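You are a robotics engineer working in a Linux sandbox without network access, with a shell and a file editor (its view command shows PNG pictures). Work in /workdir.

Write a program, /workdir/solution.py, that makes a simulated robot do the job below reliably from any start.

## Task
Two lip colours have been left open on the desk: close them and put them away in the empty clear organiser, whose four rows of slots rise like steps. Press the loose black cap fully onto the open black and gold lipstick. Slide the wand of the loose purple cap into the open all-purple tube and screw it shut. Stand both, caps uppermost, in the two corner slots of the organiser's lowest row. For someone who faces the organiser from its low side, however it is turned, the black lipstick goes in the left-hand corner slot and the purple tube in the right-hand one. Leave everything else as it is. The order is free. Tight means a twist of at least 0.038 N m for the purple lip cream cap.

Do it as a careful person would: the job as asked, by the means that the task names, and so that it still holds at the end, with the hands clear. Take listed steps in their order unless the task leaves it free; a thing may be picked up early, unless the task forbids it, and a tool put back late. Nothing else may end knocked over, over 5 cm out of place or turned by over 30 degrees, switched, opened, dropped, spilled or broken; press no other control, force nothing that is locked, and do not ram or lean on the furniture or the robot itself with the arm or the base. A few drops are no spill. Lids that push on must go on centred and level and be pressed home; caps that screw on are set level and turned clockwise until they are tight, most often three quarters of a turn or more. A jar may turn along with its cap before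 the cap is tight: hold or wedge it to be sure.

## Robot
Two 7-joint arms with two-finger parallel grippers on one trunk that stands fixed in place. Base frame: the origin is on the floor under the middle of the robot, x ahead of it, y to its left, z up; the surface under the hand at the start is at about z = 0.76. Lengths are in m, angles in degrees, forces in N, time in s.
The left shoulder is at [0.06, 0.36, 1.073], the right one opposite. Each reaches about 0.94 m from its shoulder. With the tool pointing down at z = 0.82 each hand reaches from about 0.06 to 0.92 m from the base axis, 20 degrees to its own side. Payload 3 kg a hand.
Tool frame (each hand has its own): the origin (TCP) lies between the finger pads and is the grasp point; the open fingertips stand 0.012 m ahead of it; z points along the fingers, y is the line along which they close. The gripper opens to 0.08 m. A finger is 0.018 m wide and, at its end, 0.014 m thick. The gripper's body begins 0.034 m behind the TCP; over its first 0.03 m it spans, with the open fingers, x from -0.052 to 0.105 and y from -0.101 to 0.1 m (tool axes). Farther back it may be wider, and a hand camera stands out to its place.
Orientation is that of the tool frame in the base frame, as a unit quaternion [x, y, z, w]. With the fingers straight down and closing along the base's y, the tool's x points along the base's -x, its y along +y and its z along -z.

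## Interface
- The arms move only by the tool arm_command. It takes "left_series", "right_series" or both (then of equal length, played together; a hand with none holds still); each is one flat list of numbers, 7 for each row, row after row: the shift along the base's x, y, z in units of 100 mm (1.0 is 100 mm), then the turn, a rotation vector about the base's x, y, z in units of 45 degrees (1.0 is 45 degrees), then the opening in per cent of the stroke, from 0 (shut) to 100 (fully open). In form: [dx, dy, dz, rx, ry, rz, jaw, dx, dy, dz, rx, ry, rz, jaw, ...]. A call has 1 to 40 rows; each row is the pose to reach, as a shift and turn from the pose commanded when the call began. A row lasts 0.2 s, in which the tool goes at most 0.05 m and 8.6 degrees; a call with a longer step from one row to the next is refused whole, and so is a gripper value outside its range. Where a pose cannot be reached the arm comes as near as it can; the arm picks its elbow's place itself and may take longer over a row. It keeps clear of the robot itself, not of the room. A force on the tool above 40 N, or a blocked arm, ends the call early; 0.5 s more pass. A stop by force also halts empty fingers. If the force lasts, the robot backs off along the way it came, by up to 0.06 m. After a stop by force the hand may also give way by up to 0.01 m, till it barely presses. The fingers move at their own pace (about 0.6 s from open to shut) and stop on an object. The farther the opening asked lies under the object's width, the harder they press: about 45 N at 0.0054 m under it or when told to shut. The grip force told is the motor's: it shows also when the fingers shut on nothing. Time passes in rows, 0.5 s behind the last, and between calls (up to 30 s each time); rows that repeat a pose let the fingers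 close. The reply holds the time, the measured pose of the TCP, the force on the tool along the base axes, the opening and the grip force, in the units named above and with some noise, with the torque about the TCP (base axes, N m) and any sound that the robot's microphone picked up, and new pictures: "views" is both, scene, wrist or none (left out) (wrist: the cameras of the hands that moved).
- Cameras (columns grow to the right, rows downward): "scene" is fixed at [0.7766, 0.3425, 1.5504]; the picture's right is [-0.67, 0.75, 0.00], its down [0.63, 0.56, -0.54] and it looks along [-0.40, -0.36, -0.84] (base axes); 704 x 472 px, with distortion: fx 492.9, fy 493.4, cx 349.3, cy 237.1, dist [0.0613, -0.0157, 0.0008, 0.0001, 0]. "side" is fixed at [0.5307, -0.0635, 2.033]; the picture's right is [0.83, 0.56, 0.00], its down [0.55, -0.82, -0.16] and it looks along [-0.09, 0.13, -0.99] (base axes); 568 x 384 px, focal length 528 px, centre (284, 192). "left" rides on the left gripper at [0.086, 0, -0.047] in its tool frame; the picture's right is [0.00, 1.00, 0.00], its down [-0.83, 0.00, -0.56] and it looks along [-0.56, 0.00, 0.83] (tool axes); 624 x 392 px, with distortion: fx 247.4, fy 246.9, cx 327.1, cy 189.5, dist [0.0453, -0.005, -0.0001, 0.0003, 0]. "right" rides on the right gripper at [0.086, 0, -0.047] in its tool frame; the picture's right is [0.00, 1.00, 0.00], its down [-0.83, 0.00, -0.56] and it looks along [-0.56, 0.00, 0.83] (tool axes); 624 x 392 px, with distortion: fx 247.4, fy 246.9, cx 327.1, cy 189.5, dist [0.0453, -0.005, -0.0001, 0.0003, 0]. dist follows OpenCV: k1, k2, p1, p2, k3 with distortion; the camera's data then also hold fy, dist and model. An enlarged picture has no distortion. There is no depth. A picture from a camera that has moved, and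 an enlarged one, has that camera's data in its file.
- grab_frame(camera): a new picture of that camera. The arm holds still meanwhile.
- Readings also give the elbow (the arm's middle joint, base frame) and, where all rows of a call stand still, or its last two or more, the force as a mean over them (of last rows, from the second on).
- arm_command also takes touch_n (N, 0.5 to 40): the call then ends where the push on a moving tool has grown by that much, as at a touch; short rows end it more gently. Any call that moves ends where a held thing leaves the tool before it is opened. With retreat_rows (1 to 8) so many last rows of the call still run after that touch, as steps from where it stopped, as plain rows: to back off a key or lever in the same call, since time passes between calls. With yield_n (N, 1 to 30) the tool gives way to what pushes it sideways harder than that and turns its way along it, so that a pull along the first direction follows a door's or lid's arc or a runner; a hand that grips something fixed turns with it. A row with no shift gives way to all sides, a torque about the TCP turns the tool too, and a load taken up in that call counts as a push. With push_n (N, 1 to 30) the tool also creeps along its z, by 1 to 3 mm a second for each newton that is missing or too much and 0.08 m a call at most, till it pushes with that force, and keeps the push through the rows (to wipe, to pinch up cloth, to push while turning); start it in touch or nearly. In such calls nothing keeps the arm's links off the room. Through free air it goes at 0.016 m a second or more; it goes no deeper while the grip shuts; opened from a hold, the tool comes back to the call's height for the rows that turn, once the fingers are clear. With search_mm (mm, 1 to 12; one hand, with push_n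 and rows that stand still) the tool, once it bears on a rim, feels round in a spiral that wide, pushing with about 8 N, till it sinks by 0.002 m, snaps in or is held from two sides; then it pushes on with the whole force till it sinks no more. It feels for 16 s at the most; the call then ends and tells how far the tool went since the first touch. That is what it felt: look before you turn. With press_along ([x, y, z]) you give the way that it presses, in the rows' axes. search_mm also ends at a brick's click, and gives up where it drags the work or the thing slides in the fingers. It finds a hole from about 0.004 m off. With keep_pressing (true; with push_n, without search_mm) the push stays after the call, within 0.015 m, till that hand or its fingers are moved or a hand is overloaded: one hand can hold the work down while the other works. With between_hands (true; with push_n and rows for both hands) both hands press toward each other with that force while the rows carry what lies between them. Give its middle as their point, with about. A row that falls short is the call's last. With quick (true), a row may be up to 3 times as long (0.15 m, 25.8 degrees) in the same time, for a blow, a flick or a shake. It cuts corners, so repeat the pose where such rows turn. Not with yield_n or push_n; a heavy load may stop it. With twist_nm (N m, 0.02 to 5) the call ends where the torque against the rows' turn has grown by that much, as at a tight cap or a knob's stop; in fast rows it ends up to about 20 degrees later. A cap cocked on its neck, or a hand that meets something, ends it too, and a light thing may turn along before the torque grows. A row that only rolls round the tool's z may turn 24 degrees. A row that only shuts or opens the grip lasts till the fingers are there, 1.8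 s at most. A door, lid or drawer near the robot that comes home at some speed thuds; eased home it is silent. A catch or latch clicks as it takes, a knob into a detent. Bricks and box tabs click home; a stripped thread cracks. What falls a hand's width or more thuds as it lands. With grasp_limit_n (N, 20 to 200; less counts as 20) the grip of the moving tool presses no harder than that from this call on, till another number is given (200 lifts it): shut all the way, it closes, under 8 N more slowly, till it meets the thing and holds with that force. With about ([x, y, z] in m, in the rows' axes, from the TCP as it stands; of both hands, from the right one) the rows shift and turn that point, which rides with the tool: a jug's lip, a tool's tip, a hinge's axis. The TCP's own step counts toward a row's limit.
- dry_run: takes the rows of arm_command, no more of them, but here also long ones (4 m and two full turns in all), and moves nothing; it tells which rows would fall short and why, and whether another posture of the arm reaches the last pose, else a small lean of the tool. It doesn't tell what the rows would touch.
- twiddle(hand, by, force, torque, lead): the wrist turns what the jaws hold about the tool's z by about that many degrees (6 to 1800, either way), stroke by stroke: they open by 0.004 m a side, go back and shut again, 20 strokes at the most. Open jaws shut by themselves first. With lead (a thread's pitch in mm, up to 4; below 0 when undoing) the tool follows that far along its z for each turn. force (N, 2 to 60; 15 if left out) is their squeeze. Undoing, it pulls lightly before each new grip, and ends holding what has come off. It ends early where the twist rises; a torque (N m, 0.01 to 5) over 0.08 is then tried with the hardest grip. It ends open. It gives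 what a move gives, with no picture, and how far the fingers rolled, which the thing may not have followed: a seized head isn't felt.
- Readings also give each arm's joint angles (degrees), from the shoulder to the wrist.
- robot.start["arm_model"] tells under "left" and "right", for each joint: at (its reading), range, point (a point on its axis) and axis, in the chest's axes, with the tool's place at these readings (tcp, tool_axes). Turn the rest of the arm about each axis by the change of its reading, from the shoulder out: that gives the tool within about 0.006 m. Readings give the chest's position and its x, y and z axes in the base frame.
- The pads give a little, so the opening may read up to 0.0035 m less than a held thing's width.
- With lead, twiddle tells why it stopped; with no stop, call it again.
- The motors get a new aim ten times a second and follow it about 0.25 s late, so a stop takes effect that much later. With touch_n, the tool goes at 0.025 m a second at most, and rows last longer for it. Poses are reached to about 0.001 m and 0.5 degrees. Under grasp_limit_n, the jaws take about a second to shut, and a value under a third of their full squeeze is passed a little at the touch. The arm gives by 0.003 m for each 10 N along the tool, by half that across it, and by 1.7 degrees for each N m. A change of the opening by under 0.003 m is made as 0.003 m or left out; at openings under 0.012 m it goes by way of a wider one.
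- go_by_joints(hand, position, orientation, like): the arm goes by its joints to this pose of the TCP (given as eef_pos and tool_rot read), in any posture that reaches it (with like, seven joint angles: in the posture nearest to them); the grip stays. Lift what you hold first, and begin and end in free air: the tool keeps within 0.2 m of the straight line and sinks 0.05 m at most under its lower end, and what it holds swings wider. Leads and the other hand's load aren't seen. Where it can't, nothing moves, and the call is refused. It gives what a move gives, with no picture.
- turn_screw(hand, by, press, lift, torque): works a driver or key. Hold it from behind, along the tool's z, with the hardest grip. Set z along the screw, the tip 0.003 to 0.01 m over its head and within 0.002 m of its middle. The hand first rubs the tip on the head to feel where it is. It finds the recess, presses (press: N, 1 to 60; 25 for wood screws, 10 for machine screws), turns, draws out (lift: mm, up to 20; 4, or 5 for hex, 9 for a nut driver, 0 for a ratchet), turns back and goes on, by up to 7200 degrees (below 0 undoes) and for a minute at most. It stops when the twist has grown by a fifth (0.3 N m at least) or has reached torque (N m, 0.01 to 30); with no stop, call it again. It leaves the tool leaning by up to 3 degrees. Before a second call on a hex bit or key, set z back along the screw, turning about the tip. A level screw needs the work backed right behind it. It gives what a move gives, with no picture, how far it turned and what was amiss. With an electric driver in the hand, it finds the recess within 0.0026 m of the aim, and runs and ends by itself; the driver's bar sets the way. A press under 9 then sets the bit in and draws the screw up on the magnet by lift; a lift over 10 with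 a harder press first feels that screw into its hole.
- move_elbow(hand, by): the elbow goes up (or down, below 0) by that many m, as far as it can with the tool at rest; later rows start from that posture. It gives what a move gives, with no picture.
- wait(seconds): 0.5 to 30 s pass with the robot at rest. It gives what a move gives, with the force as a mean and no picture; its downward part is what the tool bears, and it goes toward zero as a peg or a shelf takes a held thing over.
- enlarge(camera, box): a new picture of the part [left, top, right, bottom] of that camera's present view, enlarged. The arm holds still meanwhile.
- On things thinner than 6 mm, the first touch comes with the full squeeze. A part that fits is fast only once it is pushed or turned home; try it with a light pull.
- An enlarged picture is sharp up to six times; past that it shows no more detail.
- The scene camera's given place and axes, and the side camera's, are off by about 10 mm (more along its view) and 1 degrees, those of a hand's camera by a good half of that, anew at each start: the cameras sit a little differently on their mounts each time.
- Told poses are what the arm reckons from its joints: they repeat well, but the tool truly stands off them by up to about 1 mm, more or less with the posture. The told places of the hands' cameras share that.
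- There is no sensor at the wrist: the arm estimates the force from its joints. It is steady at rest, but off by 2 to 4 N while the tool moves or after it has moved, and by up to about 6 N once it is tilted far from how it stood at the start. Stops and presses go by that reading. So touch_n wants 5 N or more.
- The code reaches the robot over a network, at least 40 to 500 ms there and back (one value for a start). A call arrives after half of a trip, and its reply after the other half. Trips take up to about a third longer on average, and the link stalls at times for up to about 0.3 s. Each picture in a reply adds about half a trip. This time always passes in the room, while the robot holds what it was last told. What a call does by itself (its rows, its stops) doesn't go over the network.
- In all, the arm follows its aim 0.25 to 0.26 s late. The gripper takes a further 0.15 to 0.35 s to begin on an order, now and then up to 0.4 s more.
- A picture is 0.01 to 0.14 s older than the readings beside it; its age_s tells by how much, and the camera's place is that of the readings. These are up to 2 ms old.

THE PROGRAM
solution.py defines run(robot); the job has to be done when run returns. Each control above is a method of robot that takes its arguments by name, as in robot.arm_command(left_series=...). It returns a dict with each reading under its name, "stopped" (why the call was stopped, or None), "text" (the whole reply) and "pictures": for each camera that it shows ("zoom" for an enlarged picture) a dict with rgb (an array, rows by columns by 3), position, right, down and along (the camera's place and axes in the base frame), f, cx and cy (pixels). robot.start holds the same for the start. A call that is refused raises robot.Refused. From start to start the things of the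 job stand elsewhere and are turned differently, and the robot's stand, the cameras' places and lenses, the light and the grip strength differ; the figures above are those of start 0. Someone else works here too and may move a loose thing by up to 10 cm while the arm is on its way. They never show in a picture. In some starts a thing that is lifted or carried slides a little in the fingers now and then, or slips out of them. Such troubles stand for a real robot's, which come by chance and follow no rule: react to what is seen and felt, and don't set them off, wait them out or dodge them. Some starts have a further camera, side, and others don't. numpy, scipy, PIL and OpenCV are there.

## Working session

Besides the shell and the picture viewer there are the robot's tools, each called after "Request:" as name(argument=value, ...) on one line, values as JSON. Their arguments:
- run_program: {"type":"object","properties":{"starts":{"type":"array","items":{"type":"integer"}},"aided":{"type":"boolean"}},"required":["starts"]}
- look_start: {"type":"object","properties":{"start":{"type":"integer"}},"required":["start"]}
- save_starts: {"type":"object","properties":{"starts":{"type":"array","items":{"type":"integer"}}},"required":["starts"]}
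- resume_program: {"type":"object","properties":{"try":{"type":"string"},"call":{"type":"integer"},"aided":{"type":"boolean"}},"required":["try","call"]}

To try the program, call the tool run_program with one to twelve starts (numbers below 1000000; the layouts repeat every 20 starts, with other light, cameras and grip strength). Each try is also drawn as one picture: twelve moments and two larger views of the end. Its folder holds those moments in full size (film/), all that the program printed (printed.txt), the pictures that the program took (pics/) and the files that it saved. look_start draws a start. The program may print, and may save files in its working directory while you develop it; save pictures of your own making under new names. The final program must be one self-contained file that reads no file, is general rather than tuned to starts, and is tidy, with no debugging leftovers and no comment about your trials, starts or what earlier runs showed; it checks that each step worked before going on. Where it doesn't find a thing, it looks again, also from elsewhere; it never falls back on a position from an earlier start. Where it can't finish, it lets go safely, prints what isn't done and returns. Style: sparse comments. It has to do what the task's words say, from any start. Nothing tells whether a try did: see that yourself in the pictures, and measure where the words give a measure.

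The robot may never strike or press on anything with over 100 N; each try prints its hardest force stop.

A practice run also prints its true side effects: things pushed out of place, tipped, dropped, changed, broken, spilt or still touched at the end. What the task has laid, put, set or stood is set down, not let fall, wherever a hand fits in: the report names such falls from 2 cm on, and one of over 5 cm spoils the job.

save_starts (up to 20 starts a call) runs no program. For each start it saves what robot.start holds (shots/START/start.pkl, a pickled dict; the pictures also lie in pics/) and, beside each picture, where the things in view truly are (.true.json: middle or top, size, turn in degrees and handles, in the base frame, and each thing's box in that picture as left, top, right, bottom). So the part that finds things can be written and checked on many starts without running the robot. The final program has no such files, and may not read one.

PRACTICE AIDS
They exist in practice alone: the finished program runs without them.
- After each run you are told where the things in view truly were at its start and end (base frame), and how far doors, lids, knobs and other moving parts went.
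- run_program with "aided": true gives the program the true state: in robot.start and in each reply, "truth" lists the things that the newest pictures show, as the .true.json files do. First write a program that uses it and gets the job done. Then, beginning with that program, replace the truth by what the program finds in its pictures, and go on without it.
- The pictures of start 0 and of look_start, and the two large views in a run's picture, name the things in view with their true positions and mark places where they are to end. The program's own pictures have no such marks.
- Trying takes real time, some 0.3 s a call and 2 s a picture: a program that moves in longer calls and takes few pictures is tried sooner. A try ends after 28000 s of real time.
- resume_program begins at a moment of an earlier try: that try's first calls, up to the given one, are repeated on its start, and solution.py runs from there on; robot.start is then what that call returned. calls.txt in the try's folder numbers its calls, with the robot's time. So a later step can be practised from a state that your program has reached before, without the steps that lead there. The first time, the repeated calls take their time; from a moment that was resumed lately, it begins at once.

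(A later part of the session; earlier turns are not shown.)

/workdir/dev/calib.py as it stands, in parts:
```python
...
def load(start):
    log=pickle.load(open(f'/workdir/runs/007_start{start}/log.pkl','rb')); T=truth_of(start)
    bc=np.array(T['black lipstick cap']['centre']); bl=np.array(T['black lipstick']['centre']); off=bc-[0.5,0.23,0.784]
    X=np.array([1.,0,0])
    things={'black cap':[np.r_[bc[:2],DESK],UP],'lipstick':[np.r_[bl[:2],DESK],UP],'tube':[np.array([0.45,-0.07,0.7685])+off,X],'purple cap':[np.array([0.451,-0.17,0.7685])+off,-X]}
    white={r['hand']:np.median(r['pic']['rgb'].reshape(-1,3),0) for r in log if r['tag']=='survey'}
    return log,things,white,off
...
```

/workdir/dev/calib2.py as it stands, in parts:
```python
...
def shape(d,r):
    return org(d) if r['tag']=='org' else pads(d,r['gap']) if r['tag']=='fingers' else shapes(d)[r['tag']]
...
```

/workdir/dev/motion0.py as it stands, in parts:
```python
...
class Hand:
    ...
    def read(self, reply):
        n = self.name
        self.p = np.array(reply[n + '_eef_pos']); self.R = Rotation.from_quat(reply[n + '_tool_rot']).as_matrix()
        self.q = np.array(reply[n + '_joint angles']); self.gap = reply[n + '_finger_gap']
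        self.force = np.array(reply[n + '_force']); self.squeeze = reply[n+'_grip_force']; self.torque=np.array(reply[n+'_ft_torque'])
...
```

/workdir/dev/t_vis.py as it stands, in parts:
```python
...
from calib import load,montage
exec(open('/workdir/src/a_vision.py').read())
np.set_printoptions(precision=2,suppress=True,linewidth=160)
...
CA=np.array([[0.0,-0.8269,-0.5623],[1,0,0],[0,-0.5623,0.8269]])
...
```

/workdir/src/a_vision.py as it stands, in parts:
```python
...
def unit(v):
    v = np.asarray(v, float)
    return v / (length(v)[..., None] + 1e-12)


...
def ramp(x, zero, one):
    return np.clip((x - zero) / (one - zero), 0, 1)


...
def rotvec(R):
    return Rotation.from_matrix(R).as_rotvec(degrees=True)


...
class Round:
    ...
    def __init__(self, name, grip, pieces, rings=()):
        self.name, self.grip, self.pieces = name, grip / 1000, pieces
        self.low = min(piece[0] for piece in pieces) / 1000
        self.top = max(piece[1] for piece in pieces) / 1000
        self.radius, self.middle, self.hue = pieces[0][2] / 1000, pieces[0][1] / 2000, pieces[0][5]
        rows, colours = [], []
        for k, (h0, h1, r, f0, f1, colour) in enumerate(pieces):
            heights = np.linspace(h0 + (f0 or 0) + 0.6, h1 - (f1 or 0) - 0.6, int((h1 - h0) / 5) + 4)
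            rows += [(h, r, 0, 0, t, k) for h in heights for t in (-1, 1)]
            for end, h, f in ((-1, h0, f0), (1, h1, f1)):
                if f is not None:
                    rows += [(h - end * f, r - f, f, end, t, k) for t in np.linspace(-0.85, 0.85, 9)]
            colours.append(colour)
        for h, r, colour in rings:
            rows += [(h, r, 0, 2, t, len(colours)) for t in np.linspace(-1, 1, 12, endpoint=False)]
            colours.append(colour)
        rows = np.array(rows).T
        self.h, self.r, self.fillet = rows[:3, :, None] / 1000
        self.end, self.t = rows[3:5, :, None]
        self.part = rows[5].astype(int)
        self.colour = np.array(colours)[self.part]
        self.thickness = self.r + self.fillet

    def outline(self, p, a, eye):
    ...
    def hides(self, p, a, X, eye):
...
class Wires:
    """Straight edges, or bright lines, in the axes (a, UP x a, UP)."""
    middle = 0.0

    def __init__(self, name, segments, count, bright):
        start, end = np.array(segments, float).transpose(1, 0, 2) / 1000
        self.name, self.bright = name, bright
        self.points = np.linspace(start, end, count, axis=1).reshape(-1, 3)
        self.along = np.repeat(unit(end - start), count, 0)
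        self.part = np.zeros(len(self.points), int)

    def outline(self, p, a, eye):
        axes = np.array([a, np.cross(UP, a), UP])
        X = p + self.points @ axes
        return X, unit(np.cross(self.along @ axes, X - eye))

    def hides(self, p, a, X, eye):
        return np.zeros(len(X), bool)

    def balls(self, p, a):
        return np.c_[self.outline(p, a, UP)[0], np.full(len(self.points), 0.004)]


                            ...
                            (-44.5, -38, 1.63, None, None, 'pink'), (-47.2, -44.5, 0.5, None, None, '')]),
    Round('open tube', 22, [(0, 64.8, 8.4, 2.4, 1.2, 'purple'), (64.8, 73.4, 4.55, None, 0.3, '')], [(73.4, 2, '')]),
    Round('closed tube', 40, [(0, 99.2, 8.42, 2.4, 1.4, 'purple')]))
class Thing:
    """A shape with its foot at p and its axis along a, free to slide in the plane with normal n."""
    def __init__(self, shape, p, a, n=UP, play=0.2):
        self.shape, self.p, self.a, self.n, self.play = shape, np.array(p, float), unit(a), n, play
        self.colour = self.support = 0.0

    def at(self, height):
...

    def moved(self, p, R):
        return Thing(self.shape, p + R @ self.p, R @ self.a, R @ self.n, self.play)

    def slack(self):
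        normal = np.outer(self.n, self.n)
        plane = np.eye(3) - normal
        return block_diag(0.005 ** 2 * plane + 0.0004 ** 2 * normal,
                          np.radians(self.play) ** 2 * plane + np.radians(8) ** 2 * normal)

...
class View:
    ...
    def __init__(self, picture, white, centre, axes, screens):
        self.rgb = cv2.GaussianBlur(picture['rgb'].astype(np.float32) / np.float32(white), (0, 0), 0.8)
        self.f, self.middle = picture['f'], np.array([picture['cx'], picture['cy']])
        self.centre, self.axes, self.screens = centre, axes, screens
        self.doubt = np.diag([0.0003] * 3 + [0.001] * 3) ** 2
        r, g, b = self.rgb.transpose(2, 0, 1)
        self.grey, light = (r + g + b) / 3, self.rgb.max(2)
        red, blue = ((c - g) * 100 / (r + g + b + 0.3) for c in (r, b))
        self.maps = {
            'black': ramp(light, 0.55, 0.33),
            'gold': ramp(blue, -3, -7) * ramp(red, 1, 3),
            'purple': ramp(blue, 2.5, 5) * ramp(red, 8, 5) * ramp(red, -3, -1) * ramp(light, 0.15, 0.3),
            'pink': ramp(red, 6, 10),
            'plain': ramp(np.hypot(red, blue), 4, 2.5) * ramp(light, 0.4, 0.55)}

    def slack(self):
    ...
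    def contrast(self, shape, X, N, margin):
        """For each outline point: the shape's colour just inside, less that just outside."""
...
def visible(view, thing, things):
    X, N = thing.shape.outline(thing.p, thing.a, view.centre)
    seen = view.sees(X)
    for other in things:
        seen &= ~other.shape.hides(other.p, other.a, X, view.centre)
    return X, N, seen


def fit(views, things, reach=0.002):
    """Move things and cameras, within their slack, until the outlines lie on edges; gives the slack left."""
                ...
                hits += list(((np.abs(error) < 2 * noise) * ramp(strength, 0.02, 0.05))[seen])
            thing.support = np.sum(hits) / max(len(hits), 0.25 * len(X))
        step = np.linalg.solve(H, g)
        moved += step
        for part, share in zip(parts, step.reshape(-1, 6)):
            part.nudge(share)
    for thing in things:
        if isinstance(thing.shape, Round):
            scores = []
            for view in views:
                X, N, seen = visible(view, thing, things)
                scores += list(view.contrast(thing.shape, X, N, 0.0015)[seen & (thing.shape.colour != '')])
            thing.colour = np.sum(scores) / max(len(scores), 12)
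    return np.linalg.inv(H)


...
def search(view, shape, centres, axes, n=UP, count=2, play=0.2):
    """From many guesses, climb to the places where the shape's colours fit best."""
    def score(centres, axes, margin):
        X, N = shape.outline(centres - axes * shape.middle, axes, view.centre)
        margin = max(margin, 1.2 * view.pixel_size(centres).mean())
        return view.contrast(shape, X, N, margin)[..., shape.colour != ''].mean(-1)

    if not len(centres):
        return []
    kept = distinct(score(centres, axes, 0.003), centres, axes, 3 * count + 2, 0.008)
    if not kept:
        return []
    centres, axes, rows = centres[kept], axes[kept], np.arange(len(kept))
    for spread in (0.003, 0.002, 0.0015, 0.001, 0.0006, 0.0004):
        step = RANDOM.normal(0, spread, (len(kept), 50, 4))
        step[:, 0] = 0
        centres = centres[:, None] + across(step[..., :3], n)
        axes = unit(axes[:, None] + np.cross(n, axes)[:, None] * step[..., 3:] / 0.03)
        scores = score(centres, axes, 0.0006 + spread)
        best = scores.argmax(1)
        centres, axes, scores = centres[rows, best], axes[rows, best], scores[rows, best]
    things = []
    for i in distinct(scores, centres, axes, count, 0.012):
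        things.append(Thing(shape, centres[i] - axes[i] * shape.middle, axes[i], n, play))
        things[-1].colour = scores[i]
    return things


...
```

```bash
cd /workdir && python3 - <<'EOF'
import sys; sys.path.insert(0,'/workdir/dev')
from t_vis import *
for s in [1,6]:
    log,things,white,off=load(s)
    for r in log[::3]:
        pic=r['pic']; h=r['hands'][r['hand']]; A=Rotation.from_matrix(np.column_stack([pic['right'],pic['down'],pic['along']])).as_matrix(); R=A@CA.T
        print(s,r['hand'],r['tag'],rotvec(h['R'].T@R),rotvec(R@h['R'].T),(pic['position']-h['p'])@R*1000)
EOF
grep -n "heard" -r runs/*/printed.txt | head -5; grep -n "stopped" -r runs/*/printed.txt | cut -c1-220 | awk '!s[$4 $5 $6]++' | head
```

```text
1 left survey [-0.02  0.   -0.08] [0.05 0.   0.07] [ 86.89  -0.44 -47.79]
1 left fingers [-0.01 -0.06 -0.  ] [ 0.01 -0.06 -0.01] [ 87.02  -0.67 -47.35]
1 right fingers [ 0.01  0.07 -0.04] [0.02 0.07 0.04] [ 86.41   0.93 -47.16]
1 left black cap [ 0.02 -0.03 -0.01] [-0.03  0.02  0.01] [ 85.04  -0.84 -48.09]
1 left black cap [ 0.05 -0.07 -0.03] [-0.08 -0.02  0.04] [ 86.39  -0.79 -48.29]
1 left lipstick [-0.03  0.02 -0.07] [-0.03 -0.03  0.07] [ 84.75   0.41 -48.21]
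1 left org [ 0.07 -0.05 -0.02] [-0.07 -0.05  0.02] [ 86.36  -0.31 -48.37]
1 left org [-0.05 -0.06  0.01] [-0.06  0.05 -0.  ] [ 84.97   0.15 -48.21]
1 right purple cap [-0.03 -0.04  0.02] [-0.02  0.04 -0.02] [ 85.    -0.68 -47.77]
1 right tube [ 0.05  0.01 -0.04] [-0.02  0.01  0.06] [ 86.2    0.79 -47.54]
1 right tube [-0.01  0.02 -0.07] [ 0.03 -0.01  0.06] [ 86.72  -0.01 -47.49]
1 right org [ 0.09  0.05 -0.05] [-0.05 -0.09  0.05] [ 84.81   0.57 -47.9 ]
6 left survey [ 0.05 -0.    0.09] [-0.09 -0.   -0.06] [ 86.02   0.52 -48.19]
6 left fingers [-0.    0.02  0.01] [-0.01  0.02 -0.01] [ 85.93   0.68 -48.03]
6 right fingers [0.   0.08 0.03] [-0.02  0.08 -0.02] [ 85.29  -0.33 -48.14]
6 left black cap [-0.05  0.05 -0.02] [ 0.05 -0.04  0.03] [ 86.44   0.45 -48.12]
6 left black cap [ 0.07 -0.01 -0.09] [-0.03  0.02  0.11] [ 86.15   0.82 -48.04]
6 left lipstick [-0.01  0.04  0.06] [-0.01 -0.04 -0.06] [ 86.31  -0.81 -47.99]
6 left org [ 0.04  0.   -0.05] [-0.04  0.    0.05] [ 85.4    0.73 -47.86]
6 left org [ 0.09  0.01 -0.01] [0.09 0.01 0.  ] [ 86.09  -0.76 -48.21]
6 right purple cap [-0.    0.09 -0.01] [-0.02 -0.09  0.01] [ 86.71   0.27 -47.56]
6 right tube [0.05 0.03 0.01] [-0.05  0.03  0.01] [ 85.29  -0.7  -47.79]
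6 right tube [ 0.11 -0.01 -0.07] [-0.06  0.08  0.09] [ 85.42   0.32 -47.87]
6 right org [-0.    0.03  0.07] [-0.03  0.   -0.07] [ 85.89  -0.88 -47.53]
runs/006_start0/printed.txt:31:    57.1 arm_command ['heard: snap']
runs/002_start0/printed.txt:6:dict_keys(['stopped', 'text', '4.09 times; it has an f, cx and cy of its own', 'truth', 'pictures'])
runs/004_start0/printed.txt:111:0.02 stopped in row 2 (right hand): the torque grew by the amount asked; the commanded pose is now the measured one
runs/004_start0/printed.txt:119:0.06 stopped in row 4 (right hand): the torque grew by the amount asked; the commanded pose is now the measured one
runs/004_start0/printed.txt:146:stopped: the jaws are shut, and hold nothing
runs/006_start0/printed.txt:52:    73.8 arm_command ["stopped in row 12 (left hand): the force on the tool changed by as much as was asked; the commanded pose now lies on the row's line, as far along as the tool got"]
runs/011_start1/printed.txt:10:    169.3 twiddle ['fingers rolled: 32.0', 'strokes: 2', 'stopped: the twist at the wrist rose to the torque asked for']
runs/011_start1/printed.txt:12:    180.5 twiddle ['fingers rolled: 1.0', 'strokes: 2', 'stopped: the twist at the wrist rose to the torque asked for']
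runs/011_start1/printed.txt:14:    192.6 twiddle ['fingers rolled: 2.0', 'strokes: 2', 'stopped: the twist at the wrist rose to the torque asked for']
runs/012_start1/printed.txt:1:    169.0 twiddle ['fingers rolled: 20.0', 'strokes: 2', 'stopped: the twist at the wrist rose to the torque asked for']
runs/012_start1/printed.txt:19:    274.6 twiddle ['fingers rolled: 11.0', 'strokes: 2', 'stopped: the twist at the wrist rose to the torque asked for']
```

```bash
cd /workdir && python3 - <<'EOF'
s=open('src/a_vision.py').read()
s=s.replace("""        self.part = rows[5].astype(int)
        self.colour = np.array(colours)[self.part]
        self.thickness = self.r + self.fillet
""","""        self.colour = np.array(colours)[rows[5].astype(int)]
        self.thickness = self.r + self.fillet
        # Each side and end counts the same within a colour, and each colour the same within the shape.
        group = rows[5] * 4 + rows[3]
        self.weight = (self.colour != '') / (group == group[:, None]).sum(1)
        kind = np.where(rows[3] == 2, self.hue, self.colour)
        self.weight /= (kind == kind[:, None]) @ self.weight + 1e-9
        self.weight /= self.weight.sum()
""")
s=s.replace("""        self.part = np.zeros(len(self.points), int)
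""","")
s=s.replace("(64.8, 73.4, 4.55, None, 0.3, '')], [(73.4, 2, '')]),","(64.8, 73.4, 4.55, None, 0.3, 'beige')],\n          [(73.4, 2, '')]),")
s=s.replace("""            'pink': ramp(red, 6, 10),
""","""            'pink': ramp(red, 6, 10),
            'beige': ramp(red - blue, 1.2, 2.6) * ramp(red, 7, 5),
""")
s=s.replace("""        self.colour = self.support = 0.0
""","""        self.give, self.colour, self.support = 0.0004, 0.0, 0.0
""")
s=s.replace("0.0004 ** 2 * normal,","self.give ** 2 * normal,")
s=s.replace("""    def moved(self, p, R):
        return Thing(self.shape, p + R @ self.p, R @ self.a, R @ self.n, self.play)
""","""    def moved(self, p=np.zeros(3), R=np.eye(3)):
        return Thing(self.shape, p + R @ self.p, R @ self.a, R @ self.n, self.play)
""")
s=s.replace("""        seen &= ~other.shape.hides(other.p, other.a, X, view.centre)
    return X, N, seen
""","""        seen &= ~other.shape.hides(other.p, other.a, X, view.centre)
    if isinstance(thing.shape, Round):
        seen &= (thing.shape.end[:, 0] != 2) | (unit(view.centre - X) @ thing.a > 0.25)
    return X, N, seen
""")
s=s.replace("""            scores = []
            for view in views:
                X, N, seen = visible(view, thing, things)
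                scores += list(view.contrast(thing.shape, X, N, 0.0015)[seen & (thing.shape.colour != '')])
            thing.colour = np.sum(scores) / max(len(scores), 12)
""","""            score = share = 0.0
            for view in views:
                X, N, seen = visible(view, thing, things)
                score += view.contrast(thing.shape, X, N, 0.0015) @ (thing.shape.weight * seen)
                share += thing.shape.weight @ seen
            thing.colour = score / max(share, 0.25)
""")
s=s.replace("return view.contrast(shape, X, N, margin)[..., shape.colour != ''].mean(-1)","return view.contrast(shape, X, N, margin) @ (shape.weight + even) / 2")
s=s.replace("""    if not len(centres):
        return []
    kept""","""    if not len(centres):
        return []
    even = (shape.colour != '') / np.sum(shape.colour != '')
    kept""")
s=s.replace("""    middle = 0.0

    def __init__(self, name, segments""","""    middle = 0.0

    def __init__(self, name, segments""")
open('src/a_vision.py','w').write(s)
EOF
time python3 dev/t_vis.py near | awk 'NR%2==0' | cut -c1-150; python3 dev/t_vis.py wide | head -24
```

```text
1 black cap *0.85/1.00s 0.46/0.52 | 0.38/0.42s 0.52/0.30 | 0.81/0.80s 0.35/0.43 |
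1 black cap *1.00/1.00s 0.41/0.53 | 0.41/0.40s 0.51/0.26 | 0.78/0.76s 0.37/0.42 |
1 lipstick 0.40/0.52s 0.50/0.33 | *0.72/0.98s 0.49/0.40 | 0.52/0.25 0.36/0.35s |
1 lipstick 0.64/0.38s 0.42/0.50s | *0.68/0.94s 0.44/0.40 | 0.46/0.31 0.29/0.34s |
1 lipstick 0.47/0.61s 0.33/0.18 | *0.61/0.88s 0.27/0.28 | 0.33/0.36s 0.48/0.22 |
1 purple cap *1.00/0.72 0.50/0.47 | 0.26/0.48 0.29/0.38 | 0.19/0.39 0.11/0.45 |
1 purple cap *1.00/0.83 0.52/0.51 | 0.32/0.36 0.26/0.36 | 0.18/0.33 0.35/0.14s |
1 tube 0.62/0.68 0.34/0.46 | *0.82/0.93 0.36/0.65 | 0.86/0.79 0.86/0.77 |
1 tube 0.56/0.49 0.30/0.44 | *0.85/0.90 0.37/0.77 | 0.61/0.73 0.62/0.71 |
1 tube 0.33/0.40 0.32/0.40 | *0.82/0.88 0.37/0.66 | 0.53/0.58 0.53/0.55 |
2 black cap *0.87/1.00s 0.47/0.56 | 0.37/0.50s 0.62/0.30 | 0.42/0.54s 0.43/0.50 |
2 black cap *1.00/1.00s 0.42/0.51 | 0.41/0.47s 0.65/0.28 | 0.48/0.60s 0.36/0.48 |
2 lipstick 0.50/0.59s 0.33/0.26 | *0.74/0.95s 0.29/0.40 | 0.55/0.39 0.31/0.33s |
2 lipstick 0.39/0.52s 0.50/0.35s | *0.69/0.91s 0.38/0.34 | 0.64/0.38 0.64/0.33 |
2 lipstick 0.47/0.57s 0.41/0.19 | *0.60/0.85s 0.45/0.23s | 0.42/0.31 0.33/0.38s |
2 purple cap *1.00/0.71 1.00/0.53 | 0.27/0.44 0.30/0.33 | 0.18/0.36 0.13/0.37 |
2 purple cap *1.00/0.86 1.00/0.59 | 0.34/0.34 0.36/0.27 | 0.19/0.38 0.39/0.17s |
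2 tube 0.60/0.75 0.70/0.59 | *0.79/0.95 0.46/0.78 | 0.89/0.89 0.90/0.88 |
2 tube 0.54/0.55 0.31/0.42 | *0.83/0.94 0.35/0.76 | 0.60/0.83 0.58/0.83 |
2 tube 0.32/0.45 0.32/0.42 | *0.80/0.86 0.35/0.67 | 0.70/0.91s 0.52/0.55 |
4 black cap *0.99/1.00s 0.44/0.60 | 0.41/0.56s 0.64/0.32 | 0.59/0.64s 0.38/0.57 |
4 black cap *1.00/1.00s 0.42/0.58 | 0.95/0.98s 0.41/0.56s | 0.55/0.69s 0.50/0.43s |
4 lipstick 0.52/0.50s 0.19/0.38s | *0.77/0.91s 0.46/0.43 | 0.40/0.32 0.32/0.39s |
4 lipstick 0.74/0.88s 0.31/0.60s | *0.77/0.89s 0.45/0.41 | 0.40/0.76s 0.46/0.33 |
4 lipstick 0.49/0.63s 0.34/0.41 | *0.65/0.86s 0.32/0.29 | 0.41/0.42s 0.44/0.30 |
4 purple cap *1.00/0.63 0.50/0.50 | 0.26/0.50 0.33/0.33 | 0.18/0.44 0.13/0.44 |
4 purple cap *1.00/0.88 0.91/0.60 | 0.34/0.31 0.26/0.39 | 0.41/0.13s 0.15/0.30 |
4 tube 0.65/0.59 0.36/0.47 | *0.84/0.93 0.39/0.67 | 0.90/0.86 0.91/0.76 |
4 tube 0.59/0.44 0.31/0.38 | *0.85/0.92 0.36/0.78 | 0.56/0.74 0.57/0.70 |
4 tube 0.34/0.43 0.34/0.36 | *0.83/0.87 0.38/0.69 | 0.64/0.50s 0.53/0.55 |
6 black cap *0.76/1.00s 0.43/0.61 | 0.38/0.47s 0.37/0.41 | 0.54/0.71s 0.40/0.45s |
6 black cap *1.00/1.00s 0.42/0.56 | 0.41/0.52s 0.52/0.28 | 0.70/0.76s 0.50/0.44s |
6 lipstick 0.65/0.40s 0.40/0.57s | *0.68/0.94s 0.43/0.34 | 0.57/0.49 0.27/0.34s |
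6 lipstick 0.46/0.53s 0.57/0.40s | *0.71/0.94s 0.39/0.26 | 0.65/0.48 0.28/0.39s |
6 lipstick 0.37/0.55s 0.32/0.28s | *0.55/0.87s 0.37/0.27s | 0.51/0.34 0.36/0.27s |
6 purple cap *1.00/0.69 0.83/0.46 | 0.26/0.47 0.34/0.34 | 0.19/0.38 0.17/0.41 |
6 purple cap *0.98/0.84 0.74/0.57 | 0.26/0.44 0.33/0.33 | 0.39/0.16s 0.38/0.16s |
6 tube 0.57/0.73 0.34/0.63 | *0.77/0.91 0.32/0.68 | 0.85/0.87 0.84/0.83 |
6 tube 0.49/0.53 0.28/0.42 | *0.78/0.94 0.29/0.73 | 0.50/0.64 0.51/0.56 |
6 tube 0.33/0.48 0.34/0.44 | *0.78/0.86 0.32/0.67 | 0.50/0.55 0.50/0.50 |
15 black cap *0.96/1.00s 0.46/0.50 | 0.41/0.53s 0.51/0.28 | 0.90/0.80s 0.47/0.40s |
15 black cap *1.00/1.00s 0.41/0.47 | 0.41/0.47s 0.50/0.29 | 0.91/0.81s 0.51/0.36s |
15 lipstick 0.44/0.52s 0.25/0.35 | *0.76/0.95s 0.43/0.29 | 0.42/0.23 0.31/0.22 |
15 lipstick 0.38/0.23 0.34/0.14 | *0.76/0.95s 0.46/0.36 | 0.62/0.46 0.44/0.38s |
15 lipstick 0.47/0.65s 0.36/0.30 | *0.64/0.88s 0.33/0.21 | 0.35/0.36s 0.46/0.28 |
15 purple cap *1.00/0.62 0.99/0.57 | 0.28/0.36 0.22/0.39 | 0.19/0.41 0.12/0.39 |
15 purple cap *1.00/0.89 0.49/0.51 | 0.34/0.39 0.26/0.43 | 0.28/0.32s 0.24/0.21s |
15 tube 0.64/0.60 0.57/0.54 | *0.82/0.86 0.54/0.72 | 0.92/0.79 0.93/0.77 |
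15 tube 0.32/0.50 0.30/0.47 | *0.83/0.88 0.42/0.67 | 0.73/0.73 0.73/0.72 |
15 tube 0.36/0.46 0.34/0.40 | *0.82/0.90 0.41/0.66 | 0.54/0.52 0.54/0.52 |
18 black cap *0.80/1.00s 0.64/0.60 | 0.41/0.59s 0.51/0.34 | 0.92/0.91s 0.51/0.58s |
18 black cap *1.00/1.00s 0.65/0.53 | 0.42/0.45s 0.48/0.35 | 0.95/0.88s 0.53/0.54 |
18 lipstick 0.53/0.51s 0.21/0.23 | *0.75/0.97s 0.48/0.42 | 0.64/0.26 0.30/0.28 |
18 lipstick 0.41/0.58s 0.30/0.21 | *0.73/0.94s 0.45/0.56 | 0.61/0.47s 0.66/0.32 |
18 lipstick 0.47/0.61s 0.42/0.24s | *0.64/0.86s 0.30/0.26s | 0.63/0.31s 0.51/0.31 |
18 purple cap *1.00/0.70 0.71/0.56 | 0.32/0.30 0.33/0.18 | 0.13/0.31 0.13/0.29 |
18 purple cap *1.00/0.82 0.77/0.58 | 0.27/0.41 0.34/0.32 | 0.19/0.35 0.36/0.15s |
18 tube 0.65/0.65 0.51/0.65 | *0.82/0.81 0.38/0.66 | 0.92/0.79 0.93/0.77 |
18 tube 0.58/0.53 0.31/0.33 | *0.85/0.92 0.37/0.71 | 0.61/0.75 0.61/0.73 |
18 tube 0.34/0.55 0.34/0.39 | *0.82/0.86 0.37/0.68 | 0.53/0.57 0.53/0.57 |
1 left black cap ['*0.85s', '0.35s', '0.30', '0.29'] 0.4
1 left lipstick ['0.98s', '*0.55s', '0.43', '0.34'] 0.4
1 left tube ['*0.55', '0.40', '0.14s', '0.05s'] 0.2
1 left purple cap ['*0.57', '0.52'] 0.1
1 right black cap ['*0.70s', '0.63', '0.56', '0.26s'] 0.3
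1 right lipstick ['*0.77s', '0.72', '0.64', '0.59s'] 0.4
1 right tube ['*0.65', '0.43', '0.22s', '0.21s'] 0.2
1 right purple cap ['*0.59', '0.59'] 0.1
2 left black cap ['*0.77s', '0.52', '0.45', '0.27s'] 0.4
2 left lipstick ['*0.65s', '0.60s', '0.48', '0.43'] 0.4
2 left tube ['*0.51', '0.40', '0.24s', '0.21s'] 0.2
2 left purple cap ['*0.58', '0.54'] 0.1
2 right black cap ['0.37', '0.36', '0.26s', '0.24s'] 0.2
2 right lipstick ['*0.79s', '0.69', '0.44', '0.24s'] 0.3
2 right tube ['*0.59', '0.43', '0.20s', '0.17s'] 0.2
2 right purple cap ['*0.78', '0.60'] 0.1
4 left black cap ['*0.78s', '0.49', '0.43', '0.29s'] 0.3
4 left lipstick ['*0.77s', '0.54', '0.53s', '0.45'] 0.4
4 left tube ['*0.54', '0.43', '0.15s', '0.11s'] 0.2
4 left purple cap ['*0.75', '0.58'] 0.1
4 right black cap ['0.57', '0.57', '*0.39s', '0.25s'] 0.2
4 right lipstick ['0.40', '0.38', '0.38s', '0.27s'] 0.3
4 right tube ['*0.62', '0.48s', '0.43', '0.12s'] 0.2
4 right purple cap ['*0.73', '0.60'] 0.1
real	0m39.719s
user	0m39.424s
sys	0m0.434s
```

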